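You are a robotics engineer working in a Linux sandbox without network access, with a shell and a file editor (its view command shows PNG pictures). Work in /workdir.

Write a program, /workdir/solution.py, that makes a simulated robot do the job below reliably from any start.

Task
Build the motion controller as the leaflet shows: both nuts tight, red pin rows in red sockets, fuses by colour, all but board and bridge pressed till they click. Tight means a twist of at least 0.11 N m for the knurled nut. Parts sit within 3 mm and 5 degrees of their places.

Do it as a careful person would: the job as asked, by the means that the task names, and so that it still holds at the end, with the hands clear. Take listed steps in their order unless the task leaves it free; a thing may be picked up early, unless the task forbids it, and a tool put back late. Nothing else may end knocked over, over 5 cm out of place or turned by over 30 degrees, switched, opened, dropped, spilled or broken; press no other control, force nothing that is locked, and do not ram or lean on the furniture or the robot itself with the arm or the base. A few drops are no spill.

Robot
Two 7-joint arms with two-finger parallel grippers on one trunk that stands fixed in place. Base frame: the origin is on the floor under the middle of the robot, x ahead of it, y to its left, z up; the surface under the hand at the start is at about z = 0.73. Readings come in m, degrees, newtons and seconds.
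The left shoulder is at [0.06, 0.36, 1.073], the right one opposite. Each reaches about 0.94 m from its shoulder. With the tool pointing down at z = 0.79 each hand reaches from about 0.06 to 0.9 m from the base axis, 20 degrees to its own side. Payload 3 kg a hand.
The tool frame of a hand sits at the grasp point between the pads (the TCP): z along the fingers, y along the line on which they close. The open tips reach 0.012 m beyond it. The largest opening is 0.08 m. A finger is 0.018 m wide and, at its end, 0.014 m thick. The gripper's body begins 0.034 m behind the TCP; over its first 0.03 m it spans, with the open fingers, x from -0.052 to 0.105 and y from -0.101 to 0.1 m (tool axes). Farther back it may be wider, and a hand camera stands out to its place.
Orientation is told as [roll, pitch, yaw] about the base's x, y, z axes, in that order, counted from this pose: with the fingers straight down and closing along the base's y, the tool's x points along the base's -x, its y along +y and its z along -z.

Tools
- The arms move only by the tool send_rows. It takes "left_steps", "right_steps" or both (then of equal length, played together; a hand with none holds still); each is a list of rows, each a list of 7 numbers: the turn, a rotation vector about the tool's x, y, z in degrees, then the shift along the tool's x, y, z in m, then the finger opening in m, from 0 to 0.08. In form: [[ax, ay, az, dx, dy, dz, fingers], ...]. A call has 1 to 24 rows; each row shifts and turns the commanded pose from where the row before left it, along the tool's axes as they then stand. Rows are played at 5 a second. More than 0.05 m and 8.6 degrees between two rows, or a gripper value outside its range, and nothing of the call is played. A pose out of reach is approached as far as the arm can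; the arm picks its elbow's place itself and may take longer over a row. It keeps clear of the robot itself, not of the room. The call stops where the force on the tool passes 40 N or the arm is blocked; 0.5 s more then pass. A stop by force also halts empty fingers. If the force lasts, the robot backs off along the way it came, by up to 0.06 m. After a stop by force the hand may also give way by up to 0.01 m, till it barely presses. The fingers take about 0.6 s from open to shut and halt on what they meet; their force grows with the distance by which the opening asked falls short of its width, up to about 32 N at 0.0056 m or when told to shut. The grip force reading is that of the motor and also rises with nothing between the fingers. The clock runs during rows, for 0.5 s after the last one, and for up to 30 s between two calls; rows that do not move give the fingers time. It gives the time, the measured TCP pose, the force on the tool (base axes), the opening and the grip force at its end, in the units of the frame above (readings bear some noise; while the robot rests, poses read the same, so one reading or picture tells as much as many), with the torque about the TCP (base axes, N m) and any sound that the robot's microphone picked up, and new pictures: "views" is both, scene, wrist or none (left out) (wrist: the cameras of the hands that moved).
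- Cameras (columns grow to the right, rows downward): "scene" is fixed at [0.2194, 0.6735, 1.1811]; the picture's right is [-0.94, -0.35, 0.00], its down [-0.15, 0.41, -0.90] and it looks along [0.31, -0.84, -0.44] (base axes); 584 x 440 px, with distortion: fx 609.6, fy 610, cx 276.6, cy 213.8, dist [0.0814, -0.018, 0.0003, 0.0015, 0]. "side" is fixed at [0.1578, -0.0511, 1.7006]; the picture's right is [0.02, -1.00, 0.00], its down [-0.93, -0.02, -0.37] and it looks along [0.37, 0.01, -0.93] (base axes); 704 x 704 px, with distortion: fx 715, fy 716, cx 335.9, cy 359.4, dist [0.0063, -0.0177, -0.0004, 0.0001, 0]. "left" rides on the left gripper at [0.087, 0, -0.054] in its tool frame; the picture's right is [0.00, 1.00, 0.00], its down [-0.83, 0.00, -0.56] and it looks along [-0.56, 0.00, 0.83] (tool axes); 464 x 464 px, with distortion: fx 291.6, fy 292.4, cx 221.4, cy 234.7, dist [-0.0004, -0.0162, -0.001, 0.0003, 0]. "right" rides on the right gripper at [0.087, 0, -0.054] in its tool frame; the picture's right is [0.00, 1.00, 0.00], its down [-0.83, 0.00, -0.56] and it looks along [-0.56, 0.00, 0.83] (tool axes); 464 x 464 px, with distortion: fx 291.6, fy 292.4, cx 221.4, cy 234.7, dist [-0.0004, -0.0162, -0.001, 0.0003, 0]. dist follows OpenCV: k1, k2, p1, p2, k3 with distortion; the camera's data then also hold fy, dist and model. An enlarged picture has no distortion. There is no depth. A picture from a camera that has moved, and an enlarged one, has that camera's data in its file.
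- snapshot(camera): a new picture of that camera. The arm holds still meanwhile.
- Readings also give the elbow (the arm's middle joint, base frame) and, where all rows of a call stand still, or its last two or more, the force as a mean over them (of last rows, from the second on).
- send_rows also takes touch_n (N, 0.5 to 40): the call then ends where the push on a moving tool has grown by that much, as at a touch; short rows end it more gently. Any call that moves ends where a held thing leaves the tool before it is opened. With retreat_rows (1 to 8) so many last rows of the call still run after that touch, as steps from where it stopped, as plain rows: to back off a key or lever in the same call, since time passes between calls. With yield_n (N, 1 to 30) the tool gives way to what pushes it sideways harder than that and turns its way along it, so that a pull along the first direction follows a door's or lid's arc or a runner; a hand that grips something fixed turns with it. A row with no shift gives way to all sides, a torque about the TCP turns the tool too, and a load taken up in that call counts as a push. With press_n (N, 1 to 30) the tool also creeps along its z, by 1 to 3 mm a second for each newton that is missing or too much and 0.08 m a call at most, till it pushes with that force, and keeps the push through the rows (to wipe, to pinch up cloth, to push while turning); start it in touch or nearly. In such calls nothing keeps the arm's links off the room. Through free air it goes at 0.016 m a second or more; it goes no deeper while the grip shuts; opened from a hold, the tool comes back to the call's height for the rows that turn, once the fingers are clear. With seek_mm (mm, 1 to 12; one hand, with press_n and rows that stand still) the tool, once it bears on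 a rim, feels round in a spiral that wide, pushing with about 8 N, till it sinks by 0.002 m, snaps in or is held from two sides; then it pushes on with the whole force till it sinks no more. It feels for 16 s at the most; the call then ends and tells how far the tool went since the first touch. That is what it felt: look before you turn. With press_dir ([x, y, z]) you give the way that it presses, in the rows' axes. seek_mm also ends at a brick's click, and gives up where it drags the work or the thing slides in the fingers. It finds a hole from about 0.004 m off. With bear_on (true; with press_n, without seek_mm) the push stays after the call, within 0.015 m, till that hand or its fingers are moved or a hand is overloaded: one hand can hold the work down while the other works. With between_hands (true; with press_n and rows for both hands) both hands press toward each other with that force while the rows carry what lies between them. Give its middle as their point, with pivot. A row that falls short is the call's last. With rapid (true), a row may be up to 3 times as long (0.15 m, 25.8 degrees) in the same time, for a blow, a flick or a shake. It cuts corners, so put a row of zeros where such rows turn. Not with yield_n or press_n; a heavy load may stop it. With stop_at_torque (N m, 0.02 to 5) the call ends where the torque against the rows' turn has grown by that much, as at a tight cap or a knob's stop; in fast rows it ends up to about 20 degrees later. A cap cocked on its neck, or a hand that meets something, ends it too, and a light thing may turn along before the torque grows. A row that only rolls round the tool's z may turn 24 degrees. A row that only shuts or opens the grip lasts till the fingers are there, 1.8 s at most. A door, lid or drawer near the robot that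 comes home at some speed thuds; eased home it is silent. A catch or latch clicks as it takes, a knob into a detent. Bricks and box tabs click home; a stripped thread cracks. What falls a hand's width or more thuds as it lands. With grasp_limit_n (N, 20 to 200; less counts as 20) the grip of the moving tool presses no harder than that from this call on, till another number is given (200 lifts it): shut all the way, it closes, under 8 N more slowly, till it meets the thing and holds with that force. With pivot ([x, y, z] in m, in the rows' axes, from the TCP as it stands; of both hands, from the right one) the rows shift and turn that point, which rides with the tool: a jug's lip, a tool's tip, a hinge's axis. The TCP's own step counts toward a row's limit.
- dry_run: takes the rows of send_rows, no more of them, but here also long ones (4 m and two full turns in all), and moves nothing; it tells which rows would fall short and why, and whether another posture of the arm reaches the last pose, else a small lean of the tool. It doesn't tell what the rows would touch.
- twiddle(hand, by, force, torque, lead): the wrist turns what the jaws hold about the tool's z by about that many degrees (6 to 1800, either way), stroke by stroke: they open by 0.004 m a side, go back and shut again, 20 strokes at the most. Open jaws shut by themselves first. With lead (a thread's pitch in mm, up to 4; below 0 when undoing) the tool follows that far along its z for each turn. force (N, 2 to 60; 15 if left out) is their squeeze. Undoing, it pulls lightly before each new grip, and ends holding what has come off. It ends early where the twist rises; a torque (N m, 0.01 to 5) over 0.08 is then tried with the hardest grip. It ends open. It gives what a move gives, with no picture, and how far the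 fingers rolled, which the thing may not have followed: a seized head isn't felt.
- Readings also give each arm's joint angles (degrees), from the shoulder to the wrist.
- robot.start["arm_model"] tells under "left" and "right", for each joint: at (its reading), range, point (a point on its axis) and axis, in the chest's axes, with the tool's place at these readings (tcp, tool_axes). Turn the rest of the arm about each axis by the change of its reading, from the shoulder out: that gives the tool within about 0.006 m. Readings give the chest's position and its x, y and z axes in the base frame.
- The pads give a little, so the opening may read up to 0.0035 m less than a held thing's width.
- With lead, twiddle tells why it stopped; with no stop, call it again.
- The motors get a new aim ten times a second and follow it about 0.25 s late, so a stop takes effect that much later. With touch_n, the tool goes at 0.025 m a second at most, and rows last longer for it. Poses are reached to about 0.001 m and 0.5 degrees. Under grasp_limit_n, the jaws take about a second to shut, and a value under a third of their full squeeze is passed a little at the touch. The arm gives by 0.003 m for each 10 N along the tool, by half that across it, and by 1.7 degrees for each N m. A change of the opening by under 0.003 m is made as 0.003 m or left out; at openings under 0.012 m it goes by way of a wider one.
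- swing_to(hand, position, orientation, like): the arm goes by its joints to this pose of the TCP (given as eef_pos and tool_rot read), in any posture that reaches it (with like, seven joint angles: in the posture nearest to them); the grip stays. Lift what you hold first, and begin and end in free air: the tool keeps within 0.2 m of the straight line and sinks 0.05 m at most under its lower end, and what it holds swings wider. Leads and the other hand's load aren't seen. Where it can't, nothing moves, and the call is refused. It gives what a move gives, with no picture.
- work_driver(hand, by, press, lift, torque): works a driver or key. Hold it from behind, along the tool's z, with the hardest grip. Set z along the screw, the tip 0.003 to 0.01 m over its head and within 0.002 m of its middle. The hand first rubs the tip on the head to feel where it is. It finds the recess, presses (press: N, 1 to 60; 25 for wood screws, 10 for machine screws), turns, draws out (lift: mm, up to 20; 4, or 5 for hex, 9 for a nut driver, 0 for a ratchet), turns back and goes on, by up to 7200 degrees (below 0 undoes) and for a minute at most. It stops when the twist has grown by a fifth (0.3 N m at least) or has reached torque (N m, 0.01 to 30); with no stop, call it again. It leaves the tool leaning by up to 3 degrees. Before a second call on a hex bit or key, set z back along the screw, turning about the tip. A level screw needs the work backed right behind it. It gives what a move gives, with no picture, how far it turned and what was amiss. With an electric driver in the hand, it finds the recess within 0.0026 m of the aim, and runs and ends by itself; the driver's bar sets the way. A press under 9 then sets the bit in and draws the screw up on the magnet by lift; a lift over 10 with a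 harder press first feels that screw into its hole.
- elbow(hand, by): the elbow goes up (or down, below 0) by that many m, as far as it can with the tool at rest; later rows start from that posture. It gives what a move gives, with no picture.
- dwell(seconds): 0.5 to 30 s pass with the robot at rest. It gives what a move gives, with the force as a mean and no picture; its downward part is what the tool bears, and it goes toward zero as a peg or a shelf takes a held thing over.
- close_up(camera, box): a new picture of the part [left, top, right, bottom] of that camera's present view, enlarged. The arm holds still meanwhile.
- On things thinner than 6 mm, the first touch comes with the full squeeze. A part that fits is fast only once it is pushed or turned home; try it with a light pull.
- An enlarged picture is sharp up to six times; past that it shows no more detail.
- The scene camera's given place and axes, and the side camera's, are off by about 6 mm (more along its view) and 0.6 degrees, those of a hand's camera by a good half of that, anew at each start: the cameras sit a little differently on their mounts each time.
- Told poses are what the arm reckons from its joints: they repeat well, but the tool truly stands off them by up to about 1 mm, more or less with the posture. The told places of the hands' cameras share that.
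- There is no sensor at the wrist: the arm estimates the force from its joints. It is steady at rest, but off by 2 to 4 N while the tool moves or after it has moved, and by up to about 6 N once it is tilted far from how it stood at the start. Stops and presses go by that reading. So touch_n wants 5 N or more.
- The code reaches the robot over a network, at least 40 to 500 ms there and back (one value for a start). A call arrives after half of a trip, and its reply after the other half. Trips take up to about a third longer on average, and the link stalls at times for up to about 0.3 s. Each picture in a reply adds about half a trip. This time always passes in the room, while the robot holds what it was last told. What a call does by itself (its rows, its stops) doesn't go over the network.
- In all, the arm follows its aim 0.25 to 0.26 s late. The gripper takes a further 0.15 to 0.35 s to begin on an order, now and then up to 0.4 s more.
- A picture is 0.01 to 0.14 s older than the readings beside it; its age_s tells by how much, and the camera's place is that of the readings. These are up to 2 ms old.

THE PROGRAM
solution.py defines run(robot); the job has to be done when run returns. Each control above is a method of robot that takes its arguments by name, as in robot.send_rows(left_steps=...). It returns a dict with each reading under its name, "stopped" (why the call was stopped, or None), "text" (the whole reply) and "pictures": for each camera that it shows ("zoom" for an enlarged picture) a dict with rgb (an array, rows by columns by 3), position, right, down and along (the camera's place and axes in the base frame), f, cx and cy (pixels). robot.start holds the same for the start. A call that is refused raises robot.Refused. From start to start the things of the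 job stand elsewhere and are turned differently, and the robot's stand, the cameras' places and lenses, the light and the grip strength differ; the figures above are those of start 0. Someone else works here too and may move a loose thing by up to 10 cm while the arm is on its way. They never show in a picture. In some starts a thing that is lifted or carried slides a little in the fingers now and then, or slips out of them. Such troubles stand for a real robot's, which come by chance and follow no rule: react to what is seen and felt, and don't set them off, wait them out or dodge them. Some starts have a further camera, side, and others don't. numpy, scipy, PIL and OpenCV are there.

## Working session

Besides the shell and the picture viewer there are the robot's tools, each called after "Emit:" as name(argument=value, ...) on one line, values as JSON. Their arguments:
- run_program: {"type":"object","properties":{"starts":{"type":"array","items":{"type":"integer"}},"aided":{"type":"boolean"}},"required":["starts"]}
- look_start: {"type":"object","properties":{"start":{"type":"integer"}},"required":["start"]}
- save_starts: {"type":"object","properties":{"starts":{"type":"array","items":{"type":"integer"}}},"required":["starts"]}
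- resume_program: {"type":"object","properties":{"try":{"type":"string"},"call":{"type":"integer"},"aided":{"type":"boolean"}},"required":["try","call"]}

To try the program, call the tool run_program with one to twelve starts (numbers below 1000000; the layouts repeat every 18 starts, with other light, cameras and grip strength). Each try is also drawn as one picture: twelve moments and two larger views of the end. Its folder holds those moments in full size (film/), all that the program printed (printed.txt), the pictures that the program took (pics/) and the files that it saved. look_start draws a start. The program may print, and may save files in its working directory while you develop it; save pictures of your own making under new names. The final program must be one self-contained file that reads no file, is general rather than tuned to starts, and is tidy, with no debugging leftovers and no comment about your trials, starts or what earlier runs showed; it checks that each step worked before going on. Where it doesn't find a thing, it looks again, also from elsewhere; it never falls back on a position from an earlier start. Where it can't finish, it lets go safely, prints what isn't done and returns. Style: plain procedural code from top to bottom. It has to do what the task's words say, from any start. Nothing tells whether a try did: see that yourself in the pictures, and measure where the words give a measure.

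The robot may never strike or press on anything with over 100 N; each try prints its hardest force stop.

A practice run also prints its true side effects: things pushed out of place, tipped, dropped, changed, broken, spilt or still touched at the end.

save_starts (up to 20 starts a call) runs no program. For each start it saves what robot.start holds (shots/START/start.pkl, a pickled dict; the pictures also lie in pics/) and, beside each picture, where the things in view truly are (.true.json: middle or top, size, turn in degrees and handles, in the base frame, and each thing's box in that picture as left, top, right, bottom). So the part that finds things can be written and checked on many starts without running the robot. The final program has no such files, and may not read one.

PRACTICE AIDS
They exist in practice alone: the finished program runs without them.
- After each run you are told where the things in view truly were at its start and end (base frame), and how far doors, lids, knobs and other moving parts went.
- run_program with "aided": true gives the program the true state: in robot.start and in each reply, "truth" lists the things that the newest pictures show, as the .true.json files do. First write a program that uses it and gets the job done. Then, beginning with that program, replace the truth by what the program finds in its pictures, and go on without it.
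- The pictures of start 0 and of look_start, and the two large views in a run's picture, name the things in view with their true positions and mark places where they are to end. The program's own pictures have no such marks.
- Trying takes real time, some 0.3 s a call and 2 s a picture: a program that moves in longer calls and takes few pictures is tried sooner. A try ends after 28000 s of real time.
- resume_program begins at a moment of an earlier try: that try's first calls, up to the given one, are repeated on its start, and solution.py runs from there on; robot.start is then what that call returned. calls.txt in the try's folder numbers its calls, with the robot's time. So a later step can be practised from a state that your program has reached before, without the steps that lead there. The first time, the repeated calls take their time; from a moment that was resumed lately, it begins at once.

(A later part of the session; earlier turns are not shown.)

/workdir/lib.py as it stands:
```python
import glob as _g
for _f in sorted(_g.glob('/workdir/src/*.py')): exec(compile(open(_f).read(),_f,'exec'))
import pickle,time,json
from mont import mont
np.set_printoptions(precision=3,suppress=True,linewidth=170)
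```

```bash
cd /workdir; cat src/h_plan.py
```

```text
# ---------------------------------------------------------------------------------------------
# Grips, and plans that take a part from where it lies to its seat
# ---------------------------------------------------------------------------------------------

# Grips from above in which a part can be seated: closing axis, width, middle, height of the fingertips.
TOP_GRIPS = {"board": [("y", 15.9, 2.5, -3, 12.5), ("x", 18.9, 2.5, -3, 12.5)], "nut": [("y", 17.8, 0, 0, 6.5)],
             "driver": [("y", 14.85, 0, 0, 8)], "block": [("y", 13, 0, 0, 7)], "post": [("y", 14.4, 0, 0, 30)],
             "radio": [("x", 23.4, 0, 0, 1.5), ("y", 12.9, 0, 0, 5.6)], "bridge": [("y", 48.2, 0, 0, 1.2), ("x", 47.1, 0, 0, 7.8)],
             "fan": [("y", 40, 0, 0, 8)], **dict.fromkeys(FUSES, [("y", 5.5, 0, 0, 7.5)])}
# Boxes by whose opposite faces a part can be held in other ways: corners and closing axes.
HOLDS = {"driver": [((-7.85, -10.2, 0), (7.85, 10.2, 5.1), "xy"), ((-4.8, -7.4, 6.5), (4.8, 7.4, 17.5), "xy"),
                    ((-6.4, -1, -6), (6.4, 1, 17.5), "z")],
         "block": [((-8.5, -6.5, 0), (8.5, 6.5, 15), "xy"), ((-6.8, -3.3, -8), (6.8, 3.3, 15), "z")],
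         "radio": [((-11.7, -7.65, 0), (11.7, 7.65, 5.1), "xy")],
         "post": [((-2, -7.2, 0), (2, 7.2, 49), "y")], "fan": [((-20, -20, 0), (20, 20, 20), "xyz")],
         "nut": [((-2, -8.9, 4), (2, 8.9, 14), "y"), ((-2, -6.4, 0), (2, 6.4, 4), "y")], "board": [], "bridge": [],
         **dict.fromkeys(FUSES, [((-9.2, -2.3, 0), (9.2, 2.3, 11), "xy"), ((-7, -0.8, -6.5), (7, 0.8, 13), "z")])}
ACROSS = {"x": turn("z", 90) @ FINGERS_DOWN, "y": FINGERS_DOWN, "z": turn("x", 90) @ FINGERS_DOWN}
HALF_TURN = turn("z", 180)
PICK_PLAY, SEAT_PLAY, NARROWEST = 8 * MM, 4 * MM, 12.5 * MM
BACK, LIFT = 0.05, 0.04
MEETING_POINTS = ((0.42, 0.0, 0.9), (0.46, 0.1, 0.9), (0.46, -0.08, 0.94))


def opened(grip, play):
    return max(grip["width"] + play, NARROWEST)


def top_grips(kind):
    """The grips in which a part can be seated. A grip's pose is that of the tool in the part's frame."""
    grips = []
    for rank, (axis, width, x, y, tip) in enumerate(TOP_GRIPS[kind]):
        for lean in (0,) if kind == "nut" else (0, 15, -15, 30, -30):
            height = tip + 6 * np.cos(np.radians(lean)) + 7.5 * abs(np.sin(np.radians(lean)))
            place = pose(np.array([x, y, height]) * MM) @ ACROSS[axis] @ turn("y", lean) @ shift(z=-6 * MM)
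            grips += [dict(pose=place @ side, width=width * MM, cost=0.3 * rank + abs(lean) / 10)
                      for side in (np.eye(4), HALF_TURN)[:1 if kind in SYMMETRY else 2]]
    return grips


def alike(kind, grip):
    """The grips that can't be told from this one once the part is in the hand."""
    return [dict(grip, pose=twin @ grip["pose"]) for twin in twins(kind)]


def side_grips(kind, place, around, top=np.inf):
    """Any grips for a part at this pose, with the fingertips on it no higher than top."""
    grips = []
    model = MODELS[kind]
    own = BULK[kind] if kind in ("nut", "post") else np.vstack(
        [lump(low / MM, high / MM) for low, high in zip(model["low"], model["high"])])
    near = around[clearance(around[:, None], placed(place, BULK[kind]), 0.06) < 0.06]
    offsets = np.array([(x, 0, z) for x in np.arange(-22, 22.1, 1) for z in np.arange(-22, 22.1, 1)]) * MM
    for (low, high, axes), twin in itertools.product(HOLDS[kind], twins(kind)[:1 + (len(twins(kind)) - 1) // 2]):
        low, high = np.array(low) * MM, np.array(high) * MM
        for axis, lean in itertools.product(axes, range(0, 360, 15)):
            frame = twin @ pose((low + high) / 2) @ ACROSS[axis] @ turn("y", lean)
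            across, along = (place @ frame)[2, 1:3]
            if along > -0.55 or abs(across) > 0.45:
                continue
            sizes = np.where(np.arange(3) == "xyz".index(axis), 0, high - low)
            width = (high - low).sum() - sizes.sum()
            grid = np.stack(np.meshgrid(*[np.linspace(-0.45, 0.45, 8 if size else 1) * size for size in sizes]), -1)
            face = moved(inverse(frame) @ twin, grid.reshape(-1, 3) + (low + high) / 2) - offsets[:, None]
            touched = within(face[..., 0], -8 * MM, 8 * MM, MM) * within(face[..., 2], -6 * MM, 11 * MM, MM)
            area = touched.mean(1) * sizes[sizes > 0].prod() / MM ** 2
            cost = 25 / (area + 0.1) + np.linalg.norm(offsets - (0, 0, -4 * MM), axis=1) / 0.04 + 2 * (1 + along)
            poses = np.tile(frame, (len(offsets), 1, 1))
            poses[:, :3, 3] = moved(frame, offsets)
            tips = corners_of(finger_lumps(width)[::3])
            fitting = (area > 10) & ((poses[:, :3, 3] + (tips @ frame[:3, :3].T).max(0))[:, 2] < top)
            fitting &= (place @ poses)[:, 2, 3] + (tips @ (place @ frame)[2, :3]).min() > state["table"] + 0.5 * MM
            order = np.nonzero(fitting)[0][np.argsort(cost[fitting])][:400]
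            for poses_now, fingers, others in ((place @ poses, max(width + PICK_PLAY, NARROWEST), near),
                                               (poses, width + 1.2 * MM, own)):
                if len(order):
                    order = order[clearance(placed(poses_now[order], finger_lumps(fingers)), others, MM) > 0][:40]
            grips += [dict(pose=poses[best] @ side, width=width, cost=cost[best])
                      for best in order[:1] for side in (np.eye(4), HALF_TURN)]
    return grips


def surroundings(*skipped):
    """The obstacles, with a margin round all but the table and what lies flat on it."""
    around = obstacles(*skipped)
    around[corners_of(around)[:, 2].reshape(-1, 8).max(1) > state["table"] + 4 * MM, 15] += 1.5 * MM
    around[0] = lump((0, -2000, 0), (2000, 2000, state["table"] / MM))
    return around


def line_of_sight(eye, point):
    way = point - eye
    axes = Rotation.align_vectors([way], [(0, 0, 1)])[0].as_matrix()
    return placed(pose(eye, axes), lump((0, 0, 20), (0, 0, np.linalg.norm(way) / MM - 8), 1))


def access(hand, tool, opening, around, ends):
    """How the arm can have its tool at this pose and go from there to each end: (cost, posture at the first end)."""
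    paths = [[tool @ from_vector(share * to_vector(inverse(tool) @ end)) for share in (0.1, 0.25, 0.5, 0.75, 1)]
             for end in ends]
    lumps = placed(np.array(sum(paths, [tool])), tool_lumps(opening))
    if clearance(lumps, around, MM).min() <= 0:
        return None
    tightness = 1 - clearance(lumps, around[1:], 5 * MM).min() / (5 * MM)
    for angles, cost in list(zip(*good_postures(hand, tool, around)))[:3]:
        postures = [follow(hand, follow(hand, angles, path[2]), path[4]) for path in paths]
        if all(one is not None for one in postures):
            return max(cost, *strain(np.array(postures))) + tightness, postures[0]
    return None


def way_to_pick(hand, kind, place, grip, around):
    """The cheapest way to take the part in a grip like this one; grips that have failed there cost more."""
    ways, room = [], np.vstack([around, PARKED_ARM[OTHER[hand]]])
    for one in alike(kind, grip) if grip.get("alike") else [grip]:
        tool = place @ one["pose"]
        rise = max(headroom(tool, tool_lumps(one["width"], kind, inverse(one["pose"])), around), LIFT)
        start = tool @ shift(z=rise / tool[2, 2])
        for out in (raised(tool, rise), raised(start, 0.01))[:1 if kind in LARGE or tool[2, 2] < -0.99 else 2]:
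            found = access(hand, tool, opened(one, PICK_PLAY), room, [start, out])
            if found:
                sight = line_of_sight(moved(tool @ shift(z=-BACK), MOUNT[:3, 3]), centre_of(kind, place))
                doubts = int(clearance(sight, around[1:], MM) <= 0)
                doubts += sum(side == hand and is_near(tool, tried, 0.01, 20) for side, tried in state["tried"])
                ways.append(dict(hand=hand, grip=one, start=start, out=out, angles=found[1],
                                 cost=found[0] + one["cost"] + 3 * doubts))
                break
    return min(ways, key=lambda way: way["cost"], default=None)


def way_to_seat(hand, kind, seat, grip, around):
    """The cheapest way to seat a part that is held in this grip, with the turn that it is to have there."""
    ways, room = [], np.vstack([around, PARKED_ARM[OTHER[hand]]])
    for twin in twins(kind):
        tool = seat @ twin @ grip["pose"]
        start = raised(tool, max(headroom(tool, tool_lumps(grip["width"], kind, inverse(grip["pose"])), around), LIFT))
        found = access(hand, tool, opened(grip, SEAT_PLAY), room, [start])
        if found:
            ways.append(dict(hand=hand, grip=grip, start=start, angles=found[1], cost=found[0], twin=twin))
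    return min(ways, key=lambda way: way["cost"], default=None)


def ways_to_seat(thing, seat):
    around = surroundings(thing)
    ways = [way_to_seat(hand, thing["kind"], seat, grip, around) for hand in HANDS for grip in top_grips(thing["kind"])]
    return sorted(filter(None, ways), key=lambda way: way["cost"] + way["grip"]["cost"])


def direct_plan(kind, place, endings, around):
    """One hand picks the part and seats it."""
    plans = []
    for ending in endings if place[2, 2] > 0.7 else ():
        if plans and ending["cost"] + ending["grip"]["cost"] > min(plan["cost"] for plan in plans):
            break
        pick = way_to_pick(ending["hand"], kind, place, dict(ending["grip"], alike=True), around)
        if pick:
            plans.append(dict(pick=pick, ending=ending, cost=pick["cost"] + ending["cost"]))
    return min(plans, key=lambda plan: plan["cost"], default=None)


def hands_clear(given, taken):
    """The least gap between two hands that hold a part in these grips, or come to them and leave them."""
    gaps = []
    for one, two in ((given, taken), (taken, given)):
        way = np.array([one["pose"] @ shift(z=-back) for back in (0, 0.01, 0.025, BACK)])
        moving, still = placed(way, hand_lumps(opened(one, PICK_PLAY))), placed(two["pose"], hand_lumps(two["width"]))
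        gaps += [clearance(moving[:, :6], still[:6], 0.02).min() + 2 * MM, clearance(moving[:, 6:], still, 0.02).min()]
    return min(gaps)


def find_meeting(giver, given, taken, around):
    """A pose of the part in the air at which both hands can hold it, with their postures."""
    taker = OTHER[giver]
    ways = given["pose"][:3, 2], taken["pose"][:3, 2]
    up = unit(-ways[0] - ways[1]) if ways[0] @ ways[1] > -0.9999 else given["pose"][:3, 0]
    towards = unit(ways[1] - ways[0]) * (1 if giver == "left" else -1)
    upright = pose(rotation=np.array([np.cross(towards, up), towards, up]))
    meetings = []
    for yaw, roll, pitch in sorted(itertools.product((0, 30, -30, 60, -60), (0, 20, -20), (0, -25, 25)),
                                   key=lambda turns: np.abs(turns).sum()):
        for point in MEETING_POINTS:
            place = pose(point) @ turn("z", yaw) @ turn("x", roll) @ turn("y", pitch) @ upright
            tools = place @ given["pose"], place @ taken["pose"]
            first = access(giver, tools[0], WIDEST / 2, around, [tools[0], tools[0] @ shift(z=-BACK)])
            if not first:
                continue
            both = np.vstack([around, arm_lumps(giver, first[1], np.zeros((0, 16)))])
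            second = access(taker, tools[1], WIDEST / 2, both, [tools[1] @ shift(z=-BACK)])
            if second:
                over = clearance(placed(pose((*point[:2], 0)), lump((0, 0, 740), (0, 0, 850))), around[1:], 0.06)
                meetings.append(dict(place=place, angles={giver: first[1], taker: second[1]},
                                     cost=first[0] + second[0] + 1 - max(over, 0) / 0.06))
        if len(meetings) >= 12:
            break
    return min(meetings, key=lambda meeting: meeting["cost"], default=None)


def passing_plan(kind, place, endings, around):
    """One hand picks the part and passes it to the other, which seats it."""
    grips = side_grips(kind, place, around, (TOP_GRIPS[kind][0][4] - 1.4) * MM)
    picks = [way_to_pick(hand, kind, place, grip, around) for grip in grips
             for hand in {OTHER[ending["hand"]] for ending in endings}]
    pairs = [(pick["cost"] + ending["cost"] + ending["grip"]["cost"], pick, ending, taken)
             for pick in filter(None, picks) for ending in endings if ending["hand"] != pick["hand"]
             for taken in alike(kind, ending["grip"])]
    plans = []
    for cost, pick, ending, taken in sorted(pairs, key=lambda pair: pair[0]):
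        if plans and (len(plans) > 3 or cost + 2 > min(plan["cost"] for plan in plans)):
            break
        gap = hands_clear(pick["grip"], taken)
        meeting = gap > 3 * MM and find_meeting(pick["hand"], pick["grip"], taken, around)
        if meeting:
            plans.append(dict(pick=pick, ending=ending, taken=taken, meeting=meeting, cost=cost + meeting["cost"]))
    return min(plans, key=lambda plan: plan["cost"], default=None)


def best_plan(kind, place, endings, around):
    return (direct_plan(kind, place, endings, around)
            or (passing_plan(kind, place, endings, around) if place[2, 2] < 0.9 else None))


def ways_to_lift(kind, place, around):
    """The ways in which either hand can take the part at all, the best first."""
    grips = [dict(grip, alike=True) for grip in top_grips(kind)] if place[2, 2] > 0.9 else []
    picks = [way_to_pick(hand, kind, place, grip, around) for grip in grips for hand in HANDS]
    if not any(picks):
        picks = [way_to_pick(hand, kind, place, grip, around) for grip in side_grips(kind, place, around) for hand in HANDS]
    return sorted(filter(None, picks), key=lambda pick: pick["cost"])


def free_spots(thing):
    """Points on the table, among the other things, where there is room for this one; the best first."""
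    points = np.array([(x, y, state["table"] + 0.02) for x in np.arange(state["front"], 0.66, 0.02)
                       for y in np.arange(-0.3, 0.24, 0.02)])
    probes = np.tile(lump((0, 0, -15), (0, 0, 40)), (len(points), 1, 1))
    probes[:, 0, :3] += points
    room = clearance(probes, obstacles(thing)[1:], 0.2) - min(size_of(thing["kind"]) / 2, 0.045)
    cost = np.linalg.norm(points[:, :2] - (0.45, 0), axis=1) + 4 * np.maximum(0.035 + size_of(thing["kind"]) - room, 0)
    spots = []
    for point in points[room > 0.012][np.argsort(cost[room > 0.012])]:
        if all(np.linalg.norm(point - spot) > 0.035 for spot in spots):
            spots.append(point)
    return spots


def release_pose(kind, lying, grip):
    """How a held part is let go to rest like this, with the tool not too flat; and how far it then sinks."""
    tilt = Rotation.align_vectors([(0, 0, -1)], [(lying @ grip["pose"])[:3, 2]])[0].as_rotvec()
    excess = max(np.linalg.norm(tilt) - np.radians(50), 0)
    release = resting(kind, (0, 0), from_vector(np.r_[0, 0, 0, unit(tilt) * excess]) @ lying)
    tips = corners_of(placed(release @ grip["pose"], finger_lumps(opened(grip, PICK_PLAY))))[:, 2].min()
    release = raised(release, max(state["table"] + 0.3 * MM - tips, 0))
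    return release, centre_of(kind, release)[2] - centre_of(kind, resting(kind, (0, 0), lying))[2] + excess * 0.01


def ways_to_lay(thing, picks, lying, most=0.016):
    """Plans in which the part is taken in one of these ways and laid like this at a free spot, the best first."""
    kind, around = thing["kind"], surroundings(thing)
    drops = [(pick, *release_pose(kind, lying, pick["grip"])) for pick in picks]
    drops = sorted(((pick["cost"] + fall / (2 * MM), pick, release) for pick, release, fall in drops if fall < most),
                   key=lambda drop: drop[0])
    plans = []
    for point in free_spots(thing)[:15] if drops else ():
        for yaw in range(0, 360, 45):
            there = shift(*point[:2]) @ turn("z", yaw)
            spot = there @ resting(kind, (0, 0), lying)
            if clearance(placed(spot, BULK[kind]), around[1:]) < 8 * MM:
                continue
            ways = [(cost, pick, way_to_pick(pick["hand"], kind, there @ release, dict(pick["grip"], alike=False), around),
                     there @ release) for cost, pick, release in drops[:4]]
            ways = [dict(pick=pick, drop=drop, release=release, spot=spot, cost=cost + drop["cost"])
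                    for cost, pick, drop, release in ways if drop]
            plans += sorted(ways, key=lambda way: way["cost"])[:1]
        if len(plans) >= 12:
            break
    return sorted(plans, key=lambda plan: plan["cost"])


def ways_to_rest(kind, place):
    """The turns in which the part can rest, those nearest to this pose first."""
    ways = []
    for lying in sorted((way @ twin for way in WAYS_TO_LIE[kind] for twin in twins(kind)),
                        key=lambda way: -way[2, :3] @ place[2, :3]):
        if all(lying[2, :3] @ way[2, :3] < 0.8 for way in ways):
            ways.append(lying)
    return ways


def moving_plan(thing, picks, endings, later):
    """One hand puts the part down at a spot from which there is a plan for it among the later obstacles."""
    for lying in ways_to_rest(thing["kind"], thing["pose"]):
        good = []
        for plan in ways_to_lay(thing, picks, lying):
            onward = best_plan(thing["kind"], plan["spot"], endings, later)
            if onward:
                good.append(dict(plan, cost=plan["cost"] + onward["cost"]))
            if len(good) >= 3:
                break
        if good:
            return min(good, key=lambda plan: plan["cost"])
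    return None


def seat_of(step):
    return all_of("power supply")[0]["pose"] @ STEPS[step][1]


def last_step(kind):
    return max(step for step, (one, _) in enumerate(STEPS) if one == kind)


def loose_parts():
    return [thing for thing in things if thing["kind"] in TOP_GRIPS and not thing["seated"]]


def foreseen(thing, *skipped):
    """The obstacles as they will be when the last part of this kind has its turn."""
    step = last_step(thing["kind"])
    gone = [other for other in things if other["kind"] in TOP_GRIPS and last_step(other["kind"]) < step]
    seated = [padded(placed(seat_of(earlier), BULK[STEPS[earlier][0]]), 1.5 * MM) for earlier in range(step)]
    return np.vstack([surroundings(thing, *gone, *skipped), *seated])


def blocker_of(thing):
    """The loose part that does most to keep the hands from this one."""
    lumps = placed(thing["pose"], BULK[thing["kind"]])
    gaps = [(clearance(lumps, placed(other["pose"], BULK[other["kind"]]), 0.12), other)
            for other in loose_parts() if other is not thing]
    near = [other for gap, other in sorted(gaps, key=lambda pair: pair[0] - 0.07 * (pair[1]["kind"] == "post"))
            if gap < 0.12]
    for other in near[:4]:
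        if ways_to_lift(thing["kind"], thing["pose"], surroundings(thing, other)):
            return other
    return near[0] if near else None
```

```bash
cd /workdir; cat src/i_measure.py src/j_handle.py
```

```text
# ---------------------------------------------------------------------------------------------
# Measuring parts from near by
# ---------------------------------------------------------------------------------------------

SURE = 0.42


def joined():
    """The power supply and all that is seated on it."""
    return [thing for thing in things if thing["seated"] or thing["kind"] == "power supply"]


def scene_round(thing, hand):
    """What may hide the thing or lie behind it: the fingers and the things near it."""
    centre = centre_of(thing["kind"], thing["pose"])
    own = joined() if thing["kind"] == "controller" else [thing]
    near = [other for other in things if all(other is not one for one in own) and not other["lost"]
            and np.linalg.norm(centre_of(other["kind"], other["pose"]) - centre)
            < 0.04 + (size_of(other["kind"]) + size_of(thing["kind"])) / 2]
    hands = [one for one in HANDS if one == hand or np.linalg.norm(arms[one]["at"][:3, 3] - centre) < 0.1]
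    return [fingers_seen(one) for one in hands] + [(MODELS[other["kind"]], other["pose"]) for other in near]


def spun(kind, place, rotation):
    """The pose after a turn, given in the base frame, about the part's middle."""
    centre = centre_of(kind, place)
    return pose(centre) @ rotation @ pose(-centre) @ place


def identify(pictures, thing, hand, candidates, radius, slack, axes=None, normal=(0, 0, 1), tries=2):
    """The pose, at or near the first or another candidate, that fits the pictures best: (pose, score, merit)."""
    model, others = MODELS[thing["kind"]], scene_round(thing, hand)
    detail = 130 if thing["kind"] in LARGE else 50
    matches = best_matches(pictures[-1], model, candidates, radius, others, normal, detail)[:tries] if radius else []
    fits = []
    for guess in candidates[:1] + [match[2] for match in matches]:
        place, edges = fit_pose(pictures, model, guess, slack, others, axes, windows=(8, 6, 4, 2.5, 1.5))
        colours = best_matches(pictures[-1], model, [place], 0, others, normal, detail)[0][1]
        fits.append((place, edges * np.clip(0.75 + colours, 0.4, 1), edges + colours / 2))
    return max(fits, key=lambda fit: fit[2])


def measure_loose(hand, thing, earlier=()):
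    """The pose of a part that rests on the table, and the pictures; None if it isn't where it was."""
    kind, place = thing["kind"], thing["pose"]
    reach = 0.003 if earlier else 0.012
    pictures = [*earlier, look_at(hand, outline(kind, place), reach + 0.003)]
    round_part = SYMMETRY.get(kind) == 15 and abs(place[2, 2]) > 0.9
    turns = (0,) if earlier or round_part else (0, 2, -2, 4, -4, 6, -6, 8, -8) if kind in LARGE else range(0, 360, 10)
    candidates = [spun(kind, place, turn("z", angle)) for angle in turns]
    if kind not in (*SYMMETRY, *LARGE):
        candidates += [candidate @ HALF_TURN for candidate in candidates]
    place, score, _ = identify(pictures, thing, hand, candidates, reach, (3, 3, 0.5, 0.6, 0.6, 6))
    return (place if score > SURE else None), pictures


def stand_over(point, height, yaw):
    """Takes a free hand to where its camera looks down at the point; gives the hand."""
    level = max(point[2] + height, ceiling(obstacles()) + 0.04)
    for back in (0.0, 0.05, 0.1):
        for hand in HANDS if point[1] < 0.05 else HANDS[::-1]:
            tool = hand_pose((point[0] - back, point[1], level), yaw)
            room = np.vstack([padded(airspace(), 5 * MM), PARKED_ARM[OTHER[hand]]])
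            found = not arms[hand]["thing"] and access(hand, tool, WIDEST, room, [tool])
            if found:
                if arms[OTHER[hand]]["thing"]:
                    park(OTHER[hand])
                swing(hand, tool, found[1])
                if arms[hand]["opening"] < WIDEST:
                    set_fingers(hand, WIDEST)
                return hand
    raise Trouble("no hand can look at that place")


def measure_anew(thing, guess):
    """Looks from two sides at a part that may lie in any way near this pose; says whether it is there."""
    kind, centre = thing["kind"], centre_of(thing["kind"], guess)
    pictures = []
    for yaw in (-35, 35):
        hand = stand_over(centre, 0.2 if kind in LARGE else 0.07, yaw)
        pictures.append(look_at(hand, outline(kind, guess), 0.012))
    groups = [[guess]] + [rest_poses(kind, centre, lying) for lying in WAYS_TO_LIE[kind]]
    if kind in FUSES:
        held = [rack["pose"] @ seat for rack in all_of("rack") for seat in RACK_SEATS]
        groups += [[place] for place in held if np.linalg.norm(place[:3, 3] - centre) < 0.025]
    before, thing["pose"] = thing["pose"], guess
    fits = [identify(pictures, thing, hand, group, 0.012, (3, 3, 3, 8, 8, 8)) for group in groups]
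    place, score, _ = max(fits, key=lambda fit: fit[2])
    thing["pose"] = place if score > SURE else before
    return score > SURE


def find_again(thing):
    """Looks for a part that isn't as it was: where it should be, round about, and all over the table."""
    kind, centre = thing["kind"], centre_of(thing["kind"], thing["pose"])
    thing["lost"] = True
    for offset in (None, (0, 0), (0.03, 0.07)):
        pictures = tour(offset) if offset else [
            picture for yaw in (-20, 20) for picture in overview(stand_over(centre - (0.05, 0, 0), 0.24, yaw))]
        cover_room(pictures)
        cover_things(pictures, thing)
        guesses = [place for score, place in search(kind, pictures, WAYS_TO_LIE[kind])[:3] if score > 0.2]
        for guess in guesses + ([] if offset else [thing["pose"]]):
            if measure_anew(thing, guess):
                thing["lost"] = False
                return
    raise Trouble(f"the {kind} can't be found")


def measure_held(hand, across=None):
    """Finds how the part sits in the fingers, with a picture from the side if there is one; says if it is there."""
    arm = arms[hand]
    thing = arm["thing"]
    picture = look_at(hand, outline(thing["kind"], arm["at"] @ arm["held"]), 0.008)
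    tool = arm["at"]
    thing["pose"] = tool @ arm["held"]
    angles = (0, 3, -3) if thing["kind"] in LARGE else (0, 7, -7, 15, -15) + (25, -25, 35, -35, 50, -50) * bool(across)
    candidates = [spun(thing["kind"], thing["pose"], pose(rotation=(tool @ turn("y", angle) @ inverse(tool))[:3, :3]))
                  for angle in angles]
    if across:
        fit = identify([picture, across], thing, hand, candidates, 0.01, (3, 0.3, 3, 1, 8, 1), tool[:3, :3], tool[:3, 1])
    else:
        fit = identify([picture], thing, hand, candidates, 0.007, (0.5, 0.3, 3, 1, 4, 1), tool[:3, :3], tool[:3, 0])
    if fit[1] > SURE:
        thing["pose"], arm["held"] = fit[0], inverse(tool) @ fit[0]
    return fit[1] > SURE


def look_across(hand):
    """The other hand's camera measures the held part from the side, against the fingers that hold it."""
    other, arm = OTHER[hand], arms[hand]
    thing = arm["thing"]
    views = [turn("z", side) @ shift(z=0.012) @ turn("x", 100) @ turn("z", roll) @ shift(z=-0.17) @ inverse(MOUNT)
             for side in (0, 180) for roll in range(0, 360, 30)]
    views = [view for view in views if clearance(placed(view, hand_lumps(WIDEST)), hand_lumps(0.04)) > 0.025]
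    for view in sorted(views, key=lambda view: -view[2, 2]):
        meeting = find_meeting(hand, dict(pose=np.eye(4)), dict(pose=view @ shift(z=BACK)), surroundings())
        if meeting:
            break
    else:
        raise Trouble("the hands can't meet")
    swing(hand, meeting["place"], meeting["angles"][hand])
    swing(other, meeting["place"] @ view, meeting["angles"][other])
    fingers, tool = fingers_seen(hand)
    picture = look_at(other, np.vstack([outline(thing["kind"], tool @ arm["held"]), moved(tool, [(0, 0, -0.012)])]), 0.009)
    fits = [fit_pose([picture], fingers, tool @ shift(x * MM, 0, z * MM), (2, 1, 2, 0.3, 0.3, 0.3), axes=tool[:3, :3],
                     windows=(10, 6, 4, 2.5, 1.5)) for x in (-4, -2, 0, 2, 4) for z in (-4, -2, 0, 2, 4)]
    seen, share = max(fits, key=lambda fit: fit[1])
    found = measure_held(hand, dict(picture, pose=tool @ inverse(seen) @ picture["pose"]) if share > 0.3 else None)
    park(other)
    if not found:
        raise Trouble(f"the {thing['kind']} is not seen in the hand")


def controller():
    """What has been built so far, as one thing."""
    supply, parts = all_of("power supply")[0], [thing for thing in things if thing["seated"]]
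    pieces = SHAPES["power supply"][:-len(VENTS) if parts else None]
    pieces += [(colour, moved(inverse(supply["pose"]) @ thing["pose"], points * MM) / MM) for thing in parts
               for colour, points in SHAPES[thing["kind"]] if points[:, 2].max() > 0]
    if len(pieces) != len(MODELS.get("controller", dict(colour=()))["colour"]):
        MODELS["controller"] = make_model(pieces)
    return dict(kind="controller", pose=supply["pose"])


def move_controller(place):
    change = place @ inverse(all_of("power supply")[0]["pose"])
    for thing in joined():
        thing["pose"] = change @ thing["pose"]


def find_controller():
    """Finds the power supply, with what is on it, and which way round it stands: where it was, or round about."""
    for reach, height, spread in ((0.02, 0.17, 6), (0.11, 0.28, 30), (0.11, 0.24, 90)):
        whole, pictures = controller(), []
        for aside in (0.05, -0.05):
            hand = stand_over(whole["pose"][:3, 3] + (-0.03, aside, 0), height, 0)
            pictures.append(look_at(hand, outline("controller", whole["pose"]), reach))
            candidates = [whole["pose"]] + [spun("controller", whole["pose"], turn("z", half + angle))
                                            for half in (0, 180) for angle in np.arange(-spread, spread + 1, 2)]
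            place, score, _ = identify(pictures, whole, hand, candidates, reach, (3, 3, 1, 0.3, 0.3, 2), tries=4)
            if score > SURE:
                whole["pose"], reach, spread = place, 0.02, 2
        if score > SURE:
            return move_controller(place)
    raise Trouble("the power supply can't be found")


def measure_controller(hand, seat, reach):
    """Measures the controller again, with a closer look at a seat; says whether it is where it was."""
    whole = controller()
    pictures = [look_at(hand, outline("controller", whole["pose"]))]
    if reach < 0.002 and not (arms[hand]["thing"] and arms[hand]["thing"]["kind"] in LARGE):
        pictures.append(look_at(hand, moved(seat, SIGNS * (0.028, 0.028, 0.005))))
    place, score, _ = identify(pictures[::-1], whole, hand, [whole["pose"]], reach, (2, 2, 1, 0.2, 0.2, 0.7))
    if score > SURE:
        move_controller(place)
    return score > SURE


# ---------------------------------------------------------------------------------------------
# Picking parts up, passing them over and putting them down
# ---------------------------------------------------------------------------------------------

def is_holding(hand, width):
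    gap = float(reading(hand, "finger_gap"))
    return max(width - 4.5 * MM, 1.2 * MM) < gap < width + 2 * MM


def check_held(hand):
    """Measures the part in the hand, from the side too if it isn't seen as it was."""
    arm = arms[hand]
    kind = arm["thing"]["kind"]
    if not is_holding(hand, arm["width"]):
        raise Trouble(f"the {kind} has left the hand")
    if not measure_held(hand):
        raise Trouble(f"the {kind} is not seen in the hand")


def close_on(hand, thing, place, grip):
    """Shuts the fingers on a part."""
    arm = arms[hand]
    held = inverse(arm["at"]) @ place
    set_fingers(hand, 0)
    if not is_holding(hand, grip["width"]):
        set_fingers(hand, max(opened(grip, PICK_PLAY), float(reading(hand, "finger_gap")) + SEAT_PLAY))
        back_off(hand)
        raise Trouble(f"the fingers missed the {thing['kind']}")
    # The pads bring the part to their middle and square it up.
    error = to_vector(held @ grip["pose"]) * (1, 0, 1, 0, 1, 0)
    arm.update(thing=thing, held=from_vector(error) @ inverse(grip["pose"]), width=grip["width"])


def let_go(hand, play):
    arm = arms[hand]
    set_fingers(hand, max(opened(arm, play), float(reading(hand, "finger_gap")) + play))
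    arm.update(thing=None, held=None)


def back_off(hand, distance=BACK):
    tool = arms[hand]["at"]
    slide(hand, tool @ shift(z=-0.012), tool @ shift(z=-distance), step=0.015)


def nearest_twin(kind, place, expected):
    return min((place @ twin for twin in twins(kind)), key=lambda one: apart(one, expected)[1])


def pick(thing, way):
    """Takes the part off the table; says False if it lies otherwise than the plan supposed."""
    hand, grip, kind, planned = way["hand"], way["grip"], thing["kind"], thing["pose"]
    state["tried"].append((hand, planned @ grip["pose"]))
    swing(hand, way["start"], way["angles"])
    set_fingers(hand, opened(grip, PICK_PLAY))
    pictures = ()
    for back in (0.02, 0.0):
        place, pictures = measure_loose(hand, thing, pictures)
        if place is None:
            slide(hand, way["start"])
            find_again(thing)
            return False
        thing["pose"] = nearest_twin(kind, place, planned)
        tool = thing["pose"] @ grip["pose"]
        if not is_near(thing["pose"], planned, 0.006, 8):
            state["tried"].pop()
            slide(hand, way["start"])
            return False
        if back:
            slide(hand, tool @ shift(z=-back))
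    slide(hand, tool, step=0.007, touch_n=8)
    thing["lost"] = True
    close_on(hand, thing, thing["pose"], grip)
    thing["lost"] = False
    slide(hand, raised(tool, 0.008), tool @ inverse(planned @ grip["pose"]) @ way["out"], step=0.015)
    check_held(hand)
    return True


def put_down(plan):
    way = plan["drop"]
    hand = way["hand"]
    arm = arms[hand]
    thing = arm["thing"]
    swing(hand, way["out"], follow(hand, way["angles"], way["out"]))
    measure_held(hand)
    tool = plan["release"] @ inverse(arm["held"])
    if not is_near(tool, plan["release"] @ way["grip"]["pose"], 0.006, 10):
        tool = plan["release"] @ way["grip"]["pose"]
    slide(hand, raised(tool, 0.014), step=0.02, touch_n=8)
    slide(hand, raised(tool, -0.002), step=0.002, touch_n=5)
    let_go(hand, PICK_PLAY)
    thing["pose"] = plan["spot"]
    back_off(hand, np.linalg.norm((way["start"] - tool)[:3, 3]))


def pass_over(giver, taken, meeting):
    """The other hand takes the part out of the giver's fingers."""
    taker, thing = OTHER[giver], arms[giver]["thing"]
    kind = thing["kind"]
    swing(giver, meeting["place"] @ inverse(arms[giver]["held"]), meeting["angles"][giver])
    check_held(giver)
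    if hands_clear(dict(pose=inverse(arms[giver]["held"]), width=arms[giver]["width"]), taken) < 1.5 * MM:
        raise Trouble(f"the {kind} sits too deep in the fingers")
    set_fingers(taker, opened(taken, PICK_PLAY))
    swing(taker, thing["pose"] @ taken["pose"] @ shift(z=-BACK), meeting["angles"][taker])
    pictures = []
    for reach, back in ((0.008, 0.02), (0.003, 0.0)):
        pictures.append(look_at(taker, outline(kind, thing["pose"]), reach + 0.003))
        axes = arms[taker]["at"][:3, :3]
        place, score, _ = identify(pictures, thing, taker, [thing["pose"]], reach, (2, 2, 1.5, 1.5, 1.5, 1.5), axes,
                                   axes[:, 2])
        if score <= SURE:
            back_off(taker)
            raise Trouble(f"the {kind} is not seen in the other hand")
        thing["pose"] = place
        slide(taker, place @ taken["pose"] @ shift(z=-back), step=0.015 if back else 0.007, touch_n=None if back else 8)
    close_on(taker, thing, place, taken)
    let_go(giver, PICK_PLAY)
    back_off(giver)
    if kind in FUSES and is_holding(taker, taken["width"]):
        return look_across(taker)
    park(giver)
    check_held(taker)


def relocate(thing, depth=0):
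    """Moves a part to where there is a plan for it; first moves what keeps the hands from it."""
    kind = thing["kind"]
    for _ in range(4):
        picks = ways_to_lift(kind, thing["pose"], surroundings(thing))
        if not picks:
            blocker = blocker_of(thing)
            if blocker is None or depth > 1:
                break
            relocate(blocker, depth + 1)
            continue
        plan = moving_plan(thing, picks, ways_to_seat(thing, seat_of(last_step(kind))), foreseen(thing))
        if plan is None:
            break
        if pick(thing, plan["pick"]):
            return put_down(plan)
    thing["lost"] = True
    raise Trouble(f"the {kind} can't be moved")


def make_room():
    """Has a closer look at fuses by the rack, and moves the parts that the growing controller would hem in."""
    for thing in loose_parts():
        lumps = placed(thing["pose"], BULK[thing["kind"]])
        gaps = {kind: clearance(lumps, placed(all_of(kind)[0]["pose"], BULK[kind]), 0.2) for kind in ("rack", "power supply")}
        if thing["kind"] in FUSES and gaps["rack"] < 0.005:
            measure_anew(thing, thing["pose"])
        if gaps["power supply"] < 0.12:
            picks = ways_to_lift(thing["kind"], thing["pose"], foreseen(thing, *loose_parts()))
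            if not any(way["cost"] < 6 for way in picks):
                relocate(thing)


def recover():
    """Lays down what the hands still hold, and finds the parts that are astray."""
    for hand, arm in arms.items():
        thing = arm["thing"]
        if thing is None:
            continue
        kind, grip = thing["kind"], dict(pose=inverse(arm["held"]), width=arm["width"], cost=0)
        if reading(hand, "finger_gap") > 1.2 * MM:
            hanging = FINGERS_DOWN @ arm["held"]
            ways = sorted(ways_to_rest(kind, hanging), key=lambda lying: release_pose(kind, lying, grip)[1])
            plans = ways_to_lay(thing, [dict(hand=hand, grip=grip, cost=0)], ways[0], most=0.05)
            if not plans:
                raise Trouble(f"there is no room to lay the {kind} down")
            put_down(plans[0])
        else:
            thing["pose"] = resting(kind, arm["at"][:2, 3], WAYS_TO_LIE[kind][0])
            let_go(hand, PICK_PLAY)
        thing["lost"] = True
    for thing in things:
        if thing["lost"]:
            find_again(thing)


def fetch(step):
    """Gets a part for this step into a hand, in a grip in which it can be seated; gives the way to its seat."""
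    kind = STEPS[step][0]
    for _ in range(8):
        loose = [thing for thing in all_of(kind) if not thing["seated"]]
        endings = ways_to_seat(loose[0], seat_of(step))
        if not endings:
            raise Trouble(f"no hand reaches the seat of the {kind}")
        for thing in loose:
            plan = best_plan(kind, thing["pose"], endings, surroundings(thing))
            if plan:
                break
        else:
            relocate(loose[0])
            continue
        if pick(thing, plan["pick"]):
            if "meeting" in plan:
                pass_over(plan["pick"]["hand"], plan["taken"], plan["meeting"])
            return plan["ending"]
    raise Trouble(f"the {kind} could not be taken")
```

```bash
cd /workdir; cat src/k_seat.py; cat lg.py
```

```text
# ---------------------------------------------------------------------------------------------
# Seating parts
# ---------------------------------------------------------------------------------------------

# How far above its seat a part begins to meet what it is seated on, and how near it comes once it has entered (mm).
ENTRY = {"board": (12, 1.5), "nut": (10.4, 6.5), "driver": (6, 3.2), "block": (8, 3.5), "radio": (6, 3.2),
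         "post": (12.3, 4.5), "bridge": (10.3, 1.8), "fan": (6, 3.2), **dict.fromkeys(FUSES, (6.5, 3.5))}
NUT_HEIGHT, PITCH = 4.1 * MM, 0.7 * MM
# The twist at which a nut is tight (N m), and the degrees by which the arm gives for each N m.
TIGHT, WIND_UP = 0.11, 1.7


def height_over(hand, tool):
    return arms[hand]["at"][2, 3] - tool[2, 3]


def push_down(hand, force, **options):
    arm = arms[hand]
    down = (arm["at"][:3, :3].T @ (0, 0, -1)).tolist()
    rows = {hand + "_steps": [[0.0] * 6 + [arm["opening"]]] * 6}
    settle(hand, state["robot"].send_rows(**rows, press_n=force, press_dir=down, **options))


def bring_over(step, way):
    """Brings the part in the hand just above its seat; gives the tool's pose once it is home, or None if in doubt."""
    hand = way["hand"]
    arm = arms[hand]
    kind, before = arm["thing"]["kind"], arm["held"]
    entry = ENTRY[kind][0] * MM
    stages = ((0.006, entry + 0.006), (0.0, entry + 0.002))
    swing(hand, way["start"], way["angles"])
    if kind == "board":
        # The board hides the power supply from a camera right above it.
        stages = ((0.006, way["start"][2, 3] - (seat_of(step) @ inverse(before))[2, 3]),)
        slide(hand, max((way["start"] @ shift(y=aside) for aside in (0.075, -0.075)),
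                        key=lambda tool: clearance(placed(tool, present_tool(hand)), state["room"][1:], 0.3)))
    for reach, height in stages:
        check_held(hand)
        if not is_near(before, arm["held"], 0.002, 5):
            return None
        if not measure_controller(hand, seat_of(step), reach):
            find_controller()
            return None
        home = seat_of(step) @ way["twin"] @ inverse(arm["held"])
        slide(hand, raised(home, height), step=0.015 if reach else 0.003)
    if kind == "board":
        slide(hand, raised(home, entry + 0.002), step=0.007)
    return home


def enter(step, way):
    """Lowers the part into its seat, measuring again where it meets a rim; gives the tool's pose once it is home."""
    hand = way["hand"]
    arm = arms[hand]
    kind = arm["thing"]["kind"]
    entry, entered = np.array(ENTRY[kind]) * MM
    for attempt in range(4):
        if attempt and kind not in LARGE:
            look_across(hand)
        grip = dict(pose=inverse(arm["held"]), width=arm["width"], cost=0)
        tool = seat_of(step) @ way["twin"] @ grip["pose"]
        if not is_near(raised(tool, way["start"][2, 3] - tool[2, 3]), way["start"], 0.008, 10):
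            way = way_to_seat(hand, kind, seat_of(step), grip, surroundings())
            if way is None:
                break
        home = bring_over(step, way)
        if home is None:
            continue
        state["heard"] = ""
        slide(hand, raised(home, -0.002), step=0.002, touch_n=5)
        if entered < height_over(hand, home) < entry - MM:
            push_down(hand, 10)
        if attempt and height_over(hand, home) > entered:
            push_down(hand, 8, seek_mm=2.5)
        if height_over(hand, home) < entered and is_holding(hand, arm["width"]):
            return home
        slide(hand, raised(arm["at"], 0.02))
    raise Trouble(f"the {kind} does not go into its seat")


def has_clicked():
    return "snap" in state["heard"] or "click" in state["heard"]


def press_in_fingers(hand, home):
    """Presses the held part down with growing force, till it clicks or slides in the fingers."""
    for force in (14, 21, 27):
        if not has_clicked() and height_over(hand, home) > -1.5 * MM:
            push_down(hand, force)


def press_on_top(hand, thing):
    """Presses a part that has been let go with the tips of the shut fingers, till it clicks."""
    top = moved(thing["pose"], (0, 0, MODELS[thing["kind"]]["high"][:, 2].max()))
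    tool = pose(top, arms[hand]["at"][:3, :3]) @ shift(z=-11.5 * MM)
    slide(hand, raised(tool, 0.015))
    set_fingers(hand, 0)
    slide(hand, raised(tool, -0.002), step=0.002, touch_n=5)
    for force in (16, 23, 30):
        if not has_clicked():
            push_down(hand, force)
    slide(hand, raised(tool, 0.02))


def height_seen(hand, thing, slack):
    """How far above its seat the camera sees a part that has been let go; None if it isn't seen there."""
    picture = look_at(hand, outline(thing["kind"], thing["pose"]), 0.006)
    candidates = [raised(thing["pose"], height * MM) for height in (0, 1.5, 3, 4.5)]
    fits = [identify([picture], thing, hand, [place], 0, slack) for place in candidates]
    place, score, _ = max(fits, key=lambda fit: fit[2])
    return place[2, 3] - thing["pose"][2, 3] if score > SURE else None


def twist_held(hand, tool):
    """Turns the nut by one stroke with the hardest grip; gives the twist (N m) by which the arm was wound up."""
    opening = arms[hand]["opening"]
    slide(hand, tool @ turn("z", -40))
    set_fingers(hand, 0)
    slide(hand, tool @ turn("z", 20))
    lags = []
    for angle in (24, 28, 32, 36, 40):
        slide(hand, tool @ turn("z", angle), step=0.005)
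        lags.append(to_vector(inverse(told_pose(hand)) @ tool @ turn("z", angle))[5])
    set_fingers(hand, opening)
    return np.degrees(np.mean(lags) - to_vector(inverse(told_pose(hand)) @ tool @ turn("z", 40))[5]) / WIND_UP


def tighten(hand, thing, step, twin):
    """Runs the nut down its stud, and turns it on till it holds against the twist that counts as tight."""
    arm = arms[hand]
    grip = raised(twin @ top_grips("nut")[0]["pose"], NUT_HEIGHT)
    height = NUT_HEIGHT / 2
    for _ in range(6):
        slide(hand, seat_of(step) @ grip)
        settle(hand, state["robot"].twiddle(hand=hand, by=float(np.clip(360 * height / PITCH + 250, 250, 1400)),
                                            force=15, lead=0.05, torque=0.2))
        arm["opening"] = float(reading(hand, "finger_gap"))
        slide(hand, seat_of(step) @ grip)
        measure_controller(hand, seat_of(step), 0.004)
        thing["pose"] = seat_of(step)
        height = height_seen(hand, thing, (0.3, 0.3, 3, 0.2, 0.2, 0.1))
        height = MM if height is None else height
        if height < 0.5 * MM:
            break
    tight = 0
    for _ in range(10):
        tight = tight + 1 if twist_held(hand, seat_of(step) @ grip) > TIGHT else 0
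        if tight == 2:
            break
    slide(hand, seat_of(step) @ grip)
    if not tight:
        state["undone"].append("the tightening of a nut")


def seat_part(step, way):
    hand = way["hand"]
    arm = arms[hand]
    thing = arm["thing"]
    kind = thing["kind"]
    home = enter(step, way)
    if kind not in ("board", "bridge", "nut"):
        press_in_fingers(hand, home)
    let_go(hand, PICK_PLAY if kind == "nut" else SEAT_PLAY)
    thing.update(pose=seat_of(step), lost=False)
    if kind == "nut":
        tighten(hand, thing, step, way["twin"])
    slide(hand, raised(arm["at"], 0.012), raised(arm["at"], 0.03), step=0.015)
    if kind in LARGE:
        height = height_seen(hand, thing, (0.5, 0.5, 3, 1, 1, 0.5))
        if height is None or height > 2 * MM:
            thing["lost"] = True
            raise Trouble(f"the {kind} does not lie on its seat")
    elif kind != "nut" and not has_clicked():
        press_on_top(hand, thing)
        if not has_clicked():
            thing["lost"] = True
            raise Trouble(f"the {kind} has not clicked")
    thing["seated"] = True


# ---------------------------------------------------------------------------------------------
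# The job
# ---------------------------------------------------------------------------------------------

def carry_out(step):
    seat_part(step, fetch(step))


def persist(action, *arguments):
    """Tries an action several times, putting things right in between."""
    for attempt in range(6):
        try:
            recover()
            return action(*arguments)
        except Trouble as trouble:
            if attempt == 5:
                raise
            print(f"Trying again: {trouble}.")


def clear_hands():
    """Lays down or lets go what the hands hold and takes them away from the work."""
    for thing in things:
        thing["lost"] = False
    for action, *arguments in ((recover,), (park, "right"), (park, "left")):
        try:
            action(*arguments)
        except Trouble as trouble:
            print(f"While clearing the hands: {trouble}.")


def run(robot):
    begin(robot)
    done = 0
    try:
        for action in (survey, find_controller, make_room):
            persist(action)
        for step in range(len(STEPS)):
            persist(carry_out, step)
            done += 1
        print("The motion controller is built.")
    except Trouble as trouble:
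        print(f"Stopped: {trouble}. Not done: " + ", ".join(kind for kind, _ in STEPS[done:]) + ".")
    clear_hands()
from lib import *
import sys
class Log:
    def __init__(s,run):
        f=glob.glob(f'/workdir/runs/{run}*/log.pkl'); assert len(f)==1,f
        d=pickle.load(open(f[0],'rb')); s.shots,s.fits=d['shots'],d['fits']; s.dir=f[0][:-7]
        s.files=sorted(glob.glob(s.dir+'pics/*_zoom.png'),key=lambda g:int(g.split('/')[-1].split('_')[0]))
    def pic(s,i):
        z=s.shots[i]; z=dict(z,rgb=cv2.imdecode(z['rgb'],1) if 'rgb' in z else cv2.imread(s.files[i])[...,::-1].copy()); p=develop(z,z['pose'],z['gains']); p.update(rgb=z['rgb'],gains=z['gains'],call=z['call']); return p
    def id(s,call): return [i for i,z in enumerate(s.shots) if z['call']==call][0]
    def others(s,f): return [(MODELS[k] if isinstance(k,str) else finger_pair(k),p) for k,p in f['others']]
    def best(s,call):
        F=[f for f in s.fits if f['call']==call]; return max(F,key=lambda f:f['out'][1]) if F else None
    def show(s,call,draw=True,size=464):
        p=s.pic(s.id(call)); im=bgr(p); im=cv2.resize(im,(size,size),interpolation=cv2.INTER_CUBIC)
        f=s.best(call) or s.best(call+1)
        if f and draw: overlay(im,p,f.get('model') or MODELS[f['kind']],f['out'][0],s.others(f))
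        cv2.putText(im,f"#{call} "+(f"{f['kind']} {f['out'][1]:.2f}" if f else ''),(4,14),0,0.5,(255,255,255)); return im
import glob
def bgr(p): return np.ascontiguousarray(np.clip((p['rgb']*p['gains'])[...,::-1],0,255).astype(np.uint8))
def overlay(im,p,model,place,others=(),col=(0,255,0)):
    e=visible_edges(p,model,place,list(others),5); k=len(im)/p['size']
    for u in project(p,moved(place,e['points'])): cv2.circle(im,tuple(np.int32(((u+.5)*k-.5)*16)),10,col,-1,cv2.LINE_AA,4)
    return im
if __name__=='__main__':
    L=Log(sys.argv[1]); ims=[L.show(abs(int(c)),int(c)>0) for c in sys.argv[2:]]
    mont(ims,'v/a.jpg',min(3,len(ims)) if len(ims)!=4 else 2,464)
```

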